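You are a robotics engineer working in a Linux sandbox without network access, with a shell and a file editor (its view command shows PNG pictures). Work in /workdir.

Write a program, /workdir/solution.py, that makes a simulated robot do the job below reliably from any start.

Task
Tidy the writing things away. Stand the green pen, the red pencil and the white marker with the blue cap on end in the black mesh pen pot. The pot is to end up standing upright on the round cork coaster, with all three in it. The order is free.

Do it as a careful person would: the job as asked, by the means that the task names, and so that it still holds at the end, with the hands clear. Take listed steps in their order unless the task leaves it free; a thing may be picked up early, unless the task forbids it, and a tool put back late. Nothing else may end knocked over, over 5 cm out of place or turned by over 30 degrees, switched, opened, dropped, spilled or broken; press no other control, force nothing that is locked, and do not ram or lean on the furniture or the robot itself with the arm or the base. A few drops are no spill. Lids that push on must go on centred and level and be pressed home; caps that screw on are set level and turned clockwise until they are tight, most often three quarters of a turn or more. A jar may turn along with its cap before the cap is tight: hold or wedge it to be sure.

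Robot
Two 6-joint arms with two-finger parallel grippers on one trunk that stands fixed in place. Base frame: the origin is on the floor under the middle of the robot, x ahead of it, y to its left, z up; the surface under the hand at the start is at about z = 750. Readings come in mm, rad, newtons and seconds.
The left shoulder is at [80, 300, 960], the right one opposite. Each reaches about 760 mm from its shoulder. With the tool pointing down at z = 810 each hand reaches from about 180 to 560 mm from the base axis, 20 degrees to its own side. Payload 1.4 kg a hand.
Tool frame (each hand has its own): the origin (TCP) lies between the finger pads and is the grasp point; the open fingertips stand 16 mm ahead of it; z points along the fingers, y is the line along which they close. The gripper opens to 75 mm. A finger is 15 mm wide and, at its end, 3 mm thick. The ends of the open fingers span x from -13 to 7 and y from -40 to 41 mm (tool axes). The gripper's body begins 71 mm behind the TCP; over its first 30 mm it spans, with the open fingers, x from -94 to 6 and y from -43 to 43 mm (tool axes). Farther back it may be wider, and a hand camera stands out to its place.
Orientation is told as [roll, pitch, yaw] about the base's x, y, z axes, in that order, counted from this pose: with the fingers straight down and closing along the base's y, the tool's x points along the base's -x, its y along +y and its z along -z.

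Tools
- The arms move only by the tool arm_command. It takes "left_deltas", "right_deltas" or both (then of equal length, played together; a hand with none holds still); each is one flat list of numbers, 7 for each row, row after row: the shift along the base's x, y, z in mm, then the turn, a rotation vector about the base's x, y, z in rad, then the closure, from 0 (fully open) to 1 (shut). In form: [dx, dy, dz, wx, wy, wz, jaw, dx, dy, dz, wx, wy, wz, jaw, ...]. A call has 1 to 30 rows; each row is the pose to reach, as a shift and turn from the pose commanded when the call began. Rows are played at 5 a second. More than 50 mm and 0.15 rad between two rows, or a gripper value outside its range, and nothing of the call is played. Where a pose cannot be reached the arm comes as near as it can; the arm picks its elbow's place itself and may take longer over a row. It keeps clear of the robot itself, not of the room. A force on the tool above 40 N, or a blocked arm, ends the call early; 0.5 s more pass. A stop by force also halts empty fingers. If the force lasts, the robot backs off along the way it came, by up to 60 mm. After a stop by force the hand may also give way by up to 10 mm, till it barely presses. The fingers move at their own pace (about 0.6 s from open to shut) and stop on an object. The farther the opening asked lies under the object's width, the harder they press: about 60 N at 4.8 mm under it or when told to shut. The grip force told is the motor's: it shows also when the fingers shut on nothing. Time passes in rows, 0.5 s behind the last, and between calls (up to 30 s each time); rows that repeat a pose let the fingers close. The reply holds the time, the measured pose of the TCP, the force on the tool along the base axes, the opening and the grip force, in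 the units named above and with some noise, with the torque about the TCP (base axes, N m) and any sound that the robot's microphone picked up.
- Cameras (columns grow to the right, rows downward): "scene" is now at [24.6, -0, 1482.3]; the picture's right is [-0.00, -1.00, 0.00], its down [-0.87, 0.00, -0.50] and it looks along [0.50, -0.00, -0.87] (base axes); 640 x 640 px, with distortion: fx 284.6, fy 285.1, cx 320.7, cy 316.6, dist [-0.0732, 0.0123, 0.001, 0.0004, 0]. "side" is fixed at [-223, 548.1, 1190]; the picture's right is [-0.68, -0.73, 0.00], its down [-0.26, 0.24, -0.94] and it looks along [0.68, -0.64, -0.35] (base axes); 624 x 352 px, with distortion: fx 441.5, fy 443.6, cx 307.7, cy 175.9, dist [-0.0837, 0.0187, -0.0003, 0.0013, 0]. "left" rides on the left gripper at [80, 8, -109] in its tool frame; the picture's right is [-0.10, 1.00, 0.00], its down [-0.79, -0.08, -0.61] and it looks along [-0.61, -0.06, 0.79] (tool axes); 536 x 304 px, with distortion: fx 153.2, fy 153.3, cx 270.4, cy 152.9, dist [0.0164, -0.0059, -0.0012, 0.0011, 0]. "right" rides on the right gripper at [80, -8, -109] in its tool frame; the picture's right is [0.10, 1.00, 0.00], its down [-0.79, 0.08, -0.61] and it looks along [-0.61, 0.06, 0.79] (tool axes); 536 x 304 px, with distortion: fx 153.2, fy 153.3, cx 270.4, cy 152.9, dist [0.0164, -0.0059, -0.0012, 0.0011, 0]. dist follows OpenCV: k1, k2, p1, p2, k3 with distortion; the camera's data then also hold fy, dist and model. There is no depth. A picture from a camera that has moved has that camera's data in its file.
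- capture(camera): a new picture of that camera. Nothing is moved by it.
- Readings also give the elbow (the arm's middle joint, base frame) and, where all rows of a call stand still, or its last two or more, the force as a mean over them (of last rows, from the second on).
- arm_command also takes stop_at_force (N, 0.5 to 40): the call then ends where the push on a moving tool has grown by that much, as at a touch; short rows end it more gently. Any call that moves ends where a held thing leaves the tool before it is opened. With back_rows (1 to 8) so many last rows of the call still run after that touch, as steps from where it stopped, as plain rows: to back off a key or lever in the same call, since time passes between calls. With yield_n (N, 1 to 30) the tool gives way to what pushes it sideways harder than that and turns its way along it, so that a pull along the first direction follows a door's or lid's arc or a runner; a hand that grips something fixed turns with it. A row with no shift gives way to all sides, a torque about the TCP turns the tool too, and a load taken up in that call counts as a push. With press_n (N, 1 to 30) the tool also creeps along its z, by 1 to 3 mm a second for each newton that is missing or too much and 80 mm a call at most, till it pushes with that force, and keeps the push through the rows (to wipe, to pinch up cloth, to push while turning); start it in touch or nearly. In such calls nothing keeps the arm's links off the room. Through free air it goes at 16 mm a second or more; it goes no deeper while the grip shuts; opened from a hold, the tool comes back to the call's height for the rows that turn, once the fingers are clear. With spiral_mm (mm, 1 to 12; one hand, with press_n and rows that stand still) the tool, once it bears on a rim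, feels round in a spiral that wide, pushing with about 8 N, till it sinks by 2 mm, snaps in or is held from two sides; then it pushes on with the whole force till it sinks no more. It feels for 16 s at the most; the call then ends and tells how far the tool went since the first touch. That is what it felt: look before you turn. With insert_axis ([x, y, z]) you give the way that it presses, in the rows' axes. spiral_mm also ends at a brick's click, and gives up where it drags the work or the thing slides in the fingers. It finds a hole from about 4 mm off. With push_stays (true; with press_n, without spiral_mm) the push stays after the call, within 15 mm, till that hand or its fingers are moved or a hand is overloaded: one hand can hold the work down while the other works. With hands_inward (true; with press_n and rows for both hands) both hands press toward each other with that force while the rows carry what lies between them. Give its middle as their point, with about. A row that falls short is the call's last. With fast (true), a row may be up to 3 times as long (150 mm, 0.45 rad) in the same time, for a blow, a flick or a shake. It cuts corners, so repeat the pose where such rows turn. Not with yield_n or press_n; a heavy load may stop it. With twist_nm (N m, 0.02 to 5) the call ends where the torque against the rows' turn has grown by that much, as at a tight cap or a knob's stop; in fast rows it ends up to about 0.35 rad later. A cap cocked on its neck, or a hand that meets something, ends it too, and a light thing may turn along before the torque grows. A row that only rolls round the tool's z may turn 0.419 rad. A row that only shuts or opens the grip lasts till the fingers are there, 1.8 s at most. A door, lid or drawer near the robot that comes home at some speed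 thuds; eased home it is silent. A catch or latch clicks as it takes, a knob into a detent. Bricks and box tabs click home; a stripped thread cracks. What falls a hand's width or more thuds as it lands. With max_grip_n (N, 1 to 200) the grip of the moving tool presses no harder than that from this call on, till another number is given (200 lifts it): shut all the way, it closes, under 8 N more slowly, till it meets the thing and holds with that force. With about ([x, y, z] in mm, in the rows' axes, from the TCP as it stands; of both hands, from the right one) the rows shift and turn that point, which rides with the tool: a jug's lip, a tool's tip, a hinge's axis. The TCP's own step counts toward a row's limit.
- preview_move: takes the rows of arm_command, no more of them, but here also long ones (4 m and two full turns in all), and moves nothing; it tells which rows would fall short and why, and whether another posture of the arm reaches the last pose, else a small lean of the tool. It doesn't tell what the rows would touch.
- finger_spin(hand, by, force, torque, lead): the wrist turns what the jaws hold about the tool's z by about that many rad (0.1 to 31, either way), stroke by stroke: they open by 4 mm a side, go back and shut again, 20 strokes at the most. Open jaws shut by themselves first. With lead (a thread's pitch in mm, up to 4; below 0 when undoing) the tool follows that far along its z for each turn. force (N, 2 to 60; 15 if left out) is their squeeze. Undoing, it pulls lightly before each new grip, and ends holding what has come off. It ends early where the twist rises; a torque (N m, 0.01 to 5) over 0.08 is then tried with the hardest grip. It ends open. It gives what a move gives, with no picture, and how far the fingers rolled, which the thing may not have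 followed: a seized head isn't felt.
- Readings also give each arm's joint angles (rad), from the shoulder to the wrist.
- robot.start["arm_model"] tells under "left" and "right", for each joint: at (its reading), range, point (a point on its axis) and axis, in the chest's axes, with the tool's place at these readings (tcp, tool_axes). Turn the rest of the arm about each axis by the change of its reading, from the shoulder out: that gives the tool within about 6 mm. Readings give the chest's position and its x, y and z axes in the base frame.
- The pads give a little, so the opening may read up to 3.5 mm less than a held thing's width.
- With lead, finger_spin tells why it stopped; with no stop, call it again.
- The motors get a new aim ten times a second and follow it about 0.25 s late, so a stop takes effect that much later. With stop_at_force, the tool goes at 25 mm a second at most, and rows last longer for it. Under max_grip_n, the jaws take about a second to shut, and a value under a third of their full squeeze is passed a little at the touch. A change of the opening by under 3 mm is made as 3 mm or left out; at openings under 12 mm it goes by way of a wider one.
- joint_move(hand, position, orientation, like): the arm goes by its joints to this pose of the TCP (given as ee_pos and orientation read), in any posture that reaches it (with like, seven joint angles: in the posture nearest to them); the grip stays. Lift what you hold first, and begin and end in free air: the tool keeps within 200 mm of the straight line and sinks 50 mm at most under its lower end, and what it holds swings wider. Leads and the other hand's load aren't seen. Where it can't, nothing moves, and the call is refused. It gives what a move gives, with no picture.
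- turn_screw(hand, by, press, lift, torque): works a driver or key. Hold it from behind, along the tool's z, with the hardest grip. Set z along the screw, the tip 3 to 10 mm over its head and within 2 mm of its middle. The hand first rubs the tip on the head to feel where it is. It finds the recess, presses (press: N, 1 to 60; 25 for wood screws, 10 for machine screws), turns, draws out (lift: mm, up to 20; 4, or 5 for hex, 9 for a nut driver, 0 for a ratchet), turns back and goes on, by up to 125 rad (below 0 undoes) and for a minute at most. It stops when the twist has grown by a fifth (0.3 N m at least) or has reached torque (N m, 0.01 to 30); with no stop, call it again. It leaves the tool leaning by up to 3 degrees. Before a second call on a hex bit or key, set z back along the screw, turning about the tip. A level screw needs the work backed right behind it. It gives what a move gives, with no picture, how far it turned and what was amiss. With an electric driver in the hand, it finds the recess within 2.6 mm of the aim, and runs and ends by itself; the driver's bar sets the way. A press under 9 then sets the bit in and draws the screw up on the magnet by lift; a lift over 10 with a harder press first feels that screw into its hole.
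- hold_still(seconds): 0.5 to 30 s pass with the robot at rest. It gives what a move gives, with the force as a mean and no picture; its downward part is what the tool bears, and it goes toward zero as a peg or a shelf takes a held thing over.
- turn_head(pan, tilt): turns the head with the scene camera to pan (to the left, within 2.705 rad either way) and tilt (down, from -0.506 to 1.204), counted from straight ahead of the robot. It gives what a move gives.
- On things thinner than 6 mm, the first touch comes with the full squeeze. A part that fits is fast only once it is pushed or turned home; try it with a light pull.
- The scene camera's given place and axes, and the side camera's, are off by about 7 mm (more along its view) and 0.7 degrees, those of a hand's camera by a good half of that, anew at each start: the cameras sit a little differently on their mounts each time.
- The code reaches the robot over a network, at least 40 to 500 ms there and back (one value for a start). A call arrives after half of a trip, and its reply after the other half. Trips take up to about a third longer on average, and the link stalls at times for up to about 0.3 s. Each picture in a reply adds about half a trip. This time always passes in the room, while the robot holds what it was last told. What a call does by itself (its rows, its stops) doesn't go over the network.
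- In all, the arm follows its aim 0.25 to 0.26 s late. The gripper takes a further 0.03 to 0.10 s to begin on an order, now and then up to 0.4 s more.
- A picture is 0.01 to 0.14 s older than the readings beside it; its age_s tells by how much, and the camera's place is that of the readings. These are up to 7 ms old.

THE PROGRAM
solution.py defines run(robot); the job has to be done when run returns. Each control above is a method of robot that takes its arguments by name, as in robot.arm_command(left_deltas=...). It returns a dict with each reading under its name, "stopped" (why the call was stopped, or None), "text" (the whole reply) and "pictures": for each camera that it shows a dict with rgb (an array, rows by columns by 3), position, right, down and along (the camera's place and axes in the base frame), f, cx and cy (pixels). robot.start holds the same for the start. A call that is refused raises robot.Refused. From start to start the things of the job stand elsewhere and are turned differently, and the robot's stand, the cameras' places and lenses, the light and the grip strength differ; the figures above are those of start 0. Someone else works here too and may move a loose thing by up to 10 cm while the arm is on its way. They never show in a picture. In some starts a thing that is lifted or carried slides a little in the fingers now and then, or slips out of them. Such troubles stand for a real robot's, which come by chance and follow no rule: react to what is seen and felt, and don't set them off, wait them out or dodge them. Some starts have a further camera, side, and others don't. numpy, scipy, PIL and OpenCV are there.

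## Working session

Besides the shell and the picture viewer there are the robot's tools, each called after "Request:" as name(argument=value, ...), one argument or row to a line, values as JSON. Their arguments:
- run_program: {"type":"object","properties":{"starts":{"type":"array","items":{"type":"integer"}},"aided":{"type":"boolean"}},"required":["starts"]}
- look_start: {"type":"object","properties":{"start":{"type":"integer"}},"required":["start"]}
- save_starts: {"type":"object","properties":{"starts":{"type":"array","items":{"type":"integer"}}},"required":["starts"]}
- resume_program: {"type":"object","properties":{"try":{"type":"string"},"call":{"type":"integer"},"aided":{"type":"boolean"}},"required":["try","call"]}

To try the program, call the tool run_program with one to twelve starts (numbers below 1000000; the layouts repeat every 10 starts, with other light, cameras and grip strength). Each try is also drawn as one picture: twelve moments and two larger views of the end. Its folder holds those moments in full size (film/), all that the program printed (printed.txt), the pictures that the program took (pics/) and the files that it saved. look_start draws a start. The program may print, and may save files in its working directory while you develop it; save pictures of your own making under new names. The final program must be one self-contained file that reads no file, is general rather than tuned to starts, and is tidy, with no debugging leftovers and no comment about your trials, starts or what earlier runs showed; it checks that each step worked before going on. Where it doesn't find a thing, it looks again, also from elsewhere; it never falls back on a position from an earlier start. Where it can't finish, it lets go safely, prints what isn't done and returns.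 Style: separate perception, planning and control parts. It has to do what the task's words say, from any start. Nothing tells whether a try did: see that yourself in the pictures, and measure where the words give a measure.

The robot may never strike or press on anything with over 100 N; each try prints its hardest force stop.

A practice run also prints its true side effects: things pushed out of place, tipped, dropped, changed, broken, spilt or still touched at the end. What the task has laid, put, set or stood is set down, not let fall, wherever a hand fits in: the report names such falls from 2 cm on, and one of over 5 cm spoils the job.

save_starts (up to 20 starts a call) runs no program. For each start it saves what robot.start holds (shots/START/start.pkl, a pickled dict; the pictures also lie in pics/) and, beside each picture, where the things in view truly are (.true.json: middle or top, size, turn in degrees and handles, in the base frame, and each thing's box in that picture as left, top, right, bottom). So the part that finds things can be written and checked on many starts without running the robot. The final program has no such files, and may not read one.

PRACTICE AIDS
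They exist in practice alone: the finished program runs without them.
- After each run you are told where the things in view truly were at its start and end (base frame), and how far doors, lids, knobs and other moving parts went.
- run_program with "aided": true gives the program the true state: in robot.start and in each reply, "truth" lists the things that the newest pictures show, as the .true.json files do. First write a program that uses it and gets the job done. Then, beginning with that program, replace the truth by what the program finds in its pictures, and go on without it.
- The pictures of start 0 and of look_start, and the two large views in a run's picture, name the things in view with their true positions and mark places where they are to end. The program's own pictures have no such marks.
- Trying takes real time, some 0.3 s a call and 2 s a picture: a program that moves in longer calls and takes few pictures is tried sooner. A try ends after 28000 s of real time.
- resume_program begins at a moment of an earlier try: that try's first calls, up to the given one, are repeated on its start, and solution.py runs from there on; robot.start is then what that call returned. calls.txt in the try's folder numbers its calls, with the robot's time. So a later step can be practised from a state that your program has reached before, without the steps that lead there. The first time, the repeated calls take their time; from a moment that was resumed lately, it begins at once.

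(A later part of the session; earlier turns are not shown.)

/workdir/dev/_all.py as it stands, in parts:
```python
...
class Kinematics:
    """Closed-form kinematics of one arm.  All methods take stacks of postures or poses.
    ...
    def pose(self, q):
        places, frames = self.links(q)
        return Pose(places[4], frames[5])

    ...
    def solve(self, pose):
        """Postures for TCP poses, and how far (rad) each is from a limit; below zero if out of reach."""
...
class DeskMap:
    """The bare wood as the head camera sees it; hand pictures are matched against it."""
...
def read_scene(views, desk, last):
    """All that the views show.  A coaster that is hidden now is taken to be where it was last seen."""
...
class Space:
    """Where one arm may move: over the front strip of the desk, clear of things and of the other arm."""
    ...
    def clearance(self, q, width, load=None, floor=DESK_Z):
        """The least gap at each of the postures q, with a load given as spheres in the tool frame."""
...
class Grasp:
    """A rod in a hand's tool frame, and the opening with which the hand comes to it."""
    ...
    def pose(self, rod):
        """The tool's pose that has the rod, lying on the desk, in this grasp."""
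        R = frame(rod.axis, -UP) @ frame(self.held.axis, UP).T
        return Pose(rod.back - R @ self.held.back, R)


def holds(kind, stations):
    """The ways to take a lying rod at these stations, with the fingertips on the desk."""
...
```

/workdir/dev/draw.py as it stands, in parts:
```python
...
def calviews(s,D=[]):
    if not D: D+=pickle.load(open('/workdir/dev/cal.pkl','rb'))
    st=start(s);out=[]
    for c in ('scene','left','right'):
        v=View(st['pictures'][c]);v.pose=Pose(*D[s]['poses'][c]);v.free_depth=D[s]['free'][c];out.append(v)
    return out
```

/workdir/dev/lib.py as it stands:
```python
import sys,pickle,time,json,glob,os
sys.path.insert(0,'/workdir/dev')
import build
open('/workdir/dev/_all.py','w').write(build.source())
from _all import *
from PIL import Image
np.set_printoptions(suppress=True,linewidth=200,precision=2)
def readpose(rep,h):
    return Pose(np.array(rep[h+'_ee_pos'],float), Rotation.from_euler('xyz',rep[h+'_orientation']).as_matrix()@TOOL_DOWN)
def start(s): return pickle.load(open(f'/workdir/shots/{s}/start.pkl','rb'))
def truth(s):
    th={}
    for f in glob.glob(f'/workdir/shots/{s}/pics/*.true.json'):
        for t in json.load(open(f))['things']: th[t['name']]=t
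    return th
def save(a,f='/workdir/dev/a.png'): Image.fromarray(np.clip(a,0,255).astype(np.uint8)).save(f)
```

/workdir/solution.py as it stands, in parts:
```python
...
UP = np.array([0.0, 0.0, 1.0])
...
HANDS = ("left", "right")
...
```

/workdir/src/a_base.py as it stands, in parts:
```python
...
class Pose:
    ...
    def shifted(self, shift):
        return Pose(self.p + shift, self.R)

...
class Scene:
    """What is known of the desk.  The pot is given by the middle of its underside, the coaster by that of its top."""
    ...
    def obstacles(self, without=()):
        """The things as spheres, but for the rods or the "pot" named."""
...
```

```bash
cd /workdir/dev; cat > t19.py <<'E'
from draw import *
for s,k in ((3,PENCIL),(4,MARKER)):
    st=start(s);vs=calviews(s);dm=DeskMap(vs[0]);sc=read_scene(vs,dm,Scene());rod=sc.lying[k];print(rod.ends,sc.pot)
    for h in HANDS:
        K=Kinematics(st['arm_model'][h],st['chest position']);sp=Space(K,dm,sc.obstacles([k]),np.empty((0,4)))
        for held in holds(k,k.grips):
            g=Grasp(h,held,2*k.radius+24);P=g.pose(rod);q,m=K.solve(P);q2,m2=K.solve(P.shifted(65*UP))
            if m>-0.15: print(h,held.axis,round(-held.back@held.axis),q,'%.2f %.2f'%(m,m2),sp.clearance(q[None],g.width,floor=-1e9))
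print(st['arm_model']['left']['range'])
E
python3 t19.py; cd ..; python3 - <<'E'
import pickle,numpy as np
np.set_printoptions(suppress=True,precision=3,linewidth=200)
L=pickle.load(open('/workdir/runs/003_start0/log.pkl','rb'))
for n,t,k,r in L:
    if n=='arm_command':
        print(np.array(r['left_joint angles']),np.array(r['right_joint angles']), [l for l in r['text'].split('\n') if 'short' in l or 'limit' in l or 'reach' in l])
E
```

```text
[[ 550.09  -84.67  754.  ]
 [ 581.17 -253.84  754.  ]] [422.32 -12.09 750.  ]
right [ 0.87  0.   -0.5 ] 47 [ 0.24  1.24 -0.85  1.14  0.52 -1.5 ] 0.06 -0.05 [63.43]
right [ 0.94  0.   -0.34] 44 [ 0.3   1.26 -0.9   1.17  0.35 -1.44] 0.03 -0.09 [57.99]
right [ 0.98  0.   -0.17] 41 [ 0.37  1.32 -1.02  1.24  0.17 -1.38] -0.03 -0.16 [40.48]
right [-0.98 -0.    0.17] 31 [ 0.33  1.33 -1.06  1.32 -0.17  1.72] -0.05 -0.21 [51.93]
right [1. 0. 0.] 39 [ 0.42  1.48 -1.33  1.42  0.   -1.33] -0.13 -0.25 [32.79]
right [-1. -0. -0.] 33 [ 0.27  1.28 -0.91  1.21  0.    1.66] 0.02 -0.11 [59.37]
right [-0.98 -0.   -0.17] 35 [ 0.21  1.27 -0.86  1.16  0.17  1.6 ] 0.06 -0.05 [60.31]
right [-0.95 -0.   -0.31] 37 [ 0.17  1.29 -0.86  1.14  0.31  1.56] 0.06 -0.03 [53.03]
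right [-0.91 -0.   -0.42] 39 [ 0.13  1.33 -0.88  1.15  0.44  1.52] 0.04 -0.03 [43.68]
right [ 0.87  0.   -0.5 ] 151 [ 0.04  1.39 -1.14  1.4   0.52 -1.73] -0.08 -0.25 [45.02]
right [-0.87 -0.    0.5 ] 129 [ 0.26  1.3  -0.97  1.28 -0.52  1.66] -0.01 -0.22 [56.14]
right [ 0.94  0.   -0.34] 148 [ 0.11  1.28 -0.96  1.27  0.35 -1.65] -0.00 -0.21 [58.22]
right [-0.94 -0.    0.34] 132 [ 0.19  1.25 -0.9   1.22 -0.35  1.58] 0.03 -0.11 [62.1]
right [ 0.98  0.   -0.17] 145 [ 0.17  1.25 -0.89  1.21  0.17 -1.59] 0.04 -0.11 [62.25]
right [-0.98 -0.    0.17] 135 [ 0.13  1.25 -0.89  1.2  -0.17  1.52] 0.04 -0.09 [62.52]
right [1. 0. 0.] 143 [ 0.23  1.26 -0.89  1.2   0.   -1.52] 0.04 -0.08 [61.05]
right [-1. -0. -0.] 137 [ 0.07  1.29 -0.94  1.22  0.    1.46] 0.01 -0.17 [57.99]
right [0.98 0.   0.17] 141 [ 0.29  1.31 -0.94  1.22 -0.17 -1.46] 0.01 -0.11 [55.28]
right [-0.98 -0.   -0.17] 139 [ 0.01  1.37 -1.07  1.3   0.17  1.4 ] -0.05 -0.18 [47.14]
right [0.95 0.   0.31] 139 [ 0.33  1.38 -1.04  1.28 -0.31 -1.42] -0.04 -0.18 [46.02]
right [-0.95 -0.   -0.31] 141 [-0.03  1.52 -1.33  1.45  0.31  1.35] -0.13 -0.21 [34.78]
right [0.91 0.   0.42] 137 [ 0.36  1.53 -1.31  1.43 -0.43 -1.37] -0.10 -0.19 [25.93]
[[472.29   3.25 759.  ]
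 [557.3  108.12 759.  ]] [390.87 -29.2  750.  ]
left [ 0.87  0.   -0.5 ] 24 [-0.49  1.29 -0.94  1.33 -0.51  1.79] 0.01 -0.28 [16.36]
left [-0.87 -0.    0.5 ] 8 [-0.7   1.16 -0.69  1.11  0.52 -1.59] 0.19 0.06 [-6.05]
left [ 0.94  0.   -0.34] 22 [-0.55  1.2  -0.79  1.21 -0.35  1.71] 0.11 -0.06 [-2.8]
left [-0.94 -0.    0.34] 10 [-0.64  1.15 -0.68  1.09  0.35 -1.52] 0.20 0.08 [-5.69]
left [ 0.98  0.   -0.17] 20 [-0.61  1.16 -0.72  1.13 -0.17  1.64] 0.17 0.03 [-10.2]
left [-0.98 -0.    0.17] 12 [-0.57  1.16 -0.71  1.1   0.17 -1.46] 0.18 0.05 [1.]
left [1. 0. 0.] 19 [-0.67  1.16 -0.68  1.09  0.    1.58] 0.20 0.08 [-11.25]
left [-1. -0. -0.] 13 [-0.51  1.21 -0.78  1.14  0.   -1.4 ] 0.12 0.00 [19.5]
left [0.98 0.   0.17] 18 [-0.73  1.18 -0.69  1.09  0.17  1.52] 0.19 0.09 [-25.96]
left [-0.98 -0.   -0.17] 14 [-0.46  1.29 -0.9   1.22 -0.17 -1.34] 0.03 -0.08 [32.08]
left [0.95 0.   0.31] 17 [-0.78  1.22 -0.72  1.1   0.31  1.47] 0.17 0.08 [-34.61]
left [-0.95 -0.   -0.31] 15 [-0.42  1.4  -1.09  1.34 -0.3  -1.29] -0.06 -0.21 [42.71]
left [0.91 0.   0.42] 16 [-0.81  1.27 -0.77  1.13  0.43  1.43] 0.13 0.06 [-35.89]
left [-0.87 -0.    0.5 ] 111 [-0.5   1.17 -0.69  0.99  0.51 -1.36] 0.19 0.07 [0.89]
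left [-0.94 -0.    0.34] 113 [-0.44  1.21 -0.81  1.08  0.34 -1.31] 0.09 -0.03 [15.4]
left [ 0.98  0.   -0.17] 123 [-0.42  1.34 -1.06  1.34 -0.17  1.84] -0.05 -0.23 [51.29]
left [-0.98 -0.    0.17] 115 [-0.38  1.32 -1.02  1.22  0.17 -1.26] -0.03 -0.16 [36.23]
left [1. 0. 0.] 122 [-0.47  1.24 -0.83  1.17  0.    1.78] 0.08 -0.04 [36.35]
left [0.98 0.   0.17] 121 [-0.53  1.2  -0.72  1.07  0.17  1.72] 0.17 0.06 [31.18]
left [0.95 0.   0.31] 120 [-0.57  1.19 -0.67  1.01  0.31  1.68] 0.21 0.13 [27.57]
left [0.91 0.   0.42] 119 [-0.61  1.21 -0.64  0.97  0.44  1.65] 0.23 0.17 [29.16]
right [-0.87 -0.    0.5 ] 8 [ 0.61  0.88 -0.1   0.28  0.14 -0.24] 0.89 0.79 [-6.05]
right [-0.94 -0.    0.34] 10 [ 0.63  1.02 -0.42  0.63  0.09 -0.24] 0.47 0.35 [-5.69]
right [-0.98 -0.    0.17] 12 [ 0.65  1.28 -0.95  1.07  0.04 -0.24] 0.00 -0.12 [1.]
[[-2.58309, 3.01942], [-1.53589, 2.05949], [0.0, 0.0], [0.03491, 3.05433], [-1.53589, 1.53589], [0.03491, 3.10669], [-2.05949, 2.05949]]
[-0.396  0.157  0.     1.778  1.208  1.581 -0.391] [ 0.005  0.466  0.     1.63   1.047  1.576 -0.005] []
[-0.396  0.157  0.     1.778  1.208  1.581 -0.391] [-0.4    0.159  0.     1.785  1.197  1.578 -0.396] []
[0.627 0.703 0.    1.171 1.248 1.559 0.618] [-0.4    0.159  0.     1.785  1.197  1.578 -0.396] []
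[0.627 0.703 0.    1.171 1.248 1.56  0.618] [ 0.487  0.014  0.     2.065  0.565  0.826 -0.881] []
[ 0.726  0.644  0.     1.323  1.178  1.58  -0.831] [ 0.487  0.016  0.     2.063  0.565  0.826 -0.885] []
[0.433 0.492 0.    1.522 1.147 1.585 1.197] [ 0.487  0.016  0.     2.061  0.565  0.826 -0.885] []
[0.433 0.492 0.    1.524 1.147 1.585 1.197] [-0.321  0.099  0.     1.834  1.197  1.567 -0.339] []
[0.496 1.218 0.    0.707 1.449 1.401 0.487] [-0.321  0.099  0.     1.834  1.197  1.567 -0.339] []
[0.497 1.234 0.    0.705 1.452 1.401 0.478] [-0.321  0.099  0.     1.834  1.197  1.567 -0.339] ['left hand out of reach, approached as far as the arm can: row 1 (row 1: joint 4 at its end (1 is at the shoulder); short by 5.0 mm and 0.035 rad)']
[0.501 1.293 0.    0.709 1.45  1.401 0.475] [-0.321  0.099  0.     1.834  1.197  1.567 -0.339] []
[0.501 1.274 0.    0.785 1.433 1.4   0.476] [-0.323  0.099  0.     1.834  1.197  1.567 -0.339] []
[0.501 1.274 0.    0.785 1.433 1.4   0.476] [-0.323  0.099  0.     1.833  1.197  1.567 -0.339] []
[0.503 1.274 0.    0.785 1.433 1.4   0.476] [-0.323  0.099  0.     1.833  1.197  1.567 -0.339] []
[0.501 1.274 0.    0.789 1.431 1.4   0.476] [-0.323  0.099  0.     1.833  1.197  1.567 -0.339] []
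[0.501 1.274 0.    0.787 1.431 1.4   0.476] [-0.323  0.099  0.     1.833  1.197  1.567 -0.339] []
[0.501 1.274 0.    0.787 1.431 1.4   0.476] [-0.323  0.099  0.     1.833  1.197  1.567 -0.339] []
[0.501 1.271 0.    0.792 1.429 1.4   0.476] [-0.323  0.099  0.     1.833  1.197  1.567 -0.339] []
[0.503 1.271 0.    0.799 1.445 1.4   0.476] [-0.323  0.099  0.     1.833  1.197  1.567 -0.339] []
[0.503 1.269 0.    0.799 1.456 1.4   0.476] [-0.323  0.099  0.     1.833  1.197  1.567 -0.339] []
[0.504 1.269 0.    0.799 1.463 1.4   0.476] [-0.323  0.099  0.     1.833  1.197  1.567 -0.339] []
[0.504 1.269 0.    0.799 1.464 1.4   0.476] [-0.323  0.099  0.     1.833  1.197  1.567 -0.339] []
[0.499 1.258 0.    0.682 1.445 1.405 0.476] [-0.323  0.099  0.     1.833  1.197  1.567 -0.339] []
[0.501 1.258 0.    0.674 1.442 1.405 0.476] [-0.323  0.099  0.     1.833  1.197  1.567 -0.339] []
[0.501 1.264 0.    0.703 1.449 1.405 0.476] [-0.323  0.099  0.     1.833  1.197  1.567 -0.339] []
[0.501 1.302 0.    0.71  1.443 1.405 0.476] [-0.323  0.099  0.     1.833  1.197  1.567 -0.339] []
```

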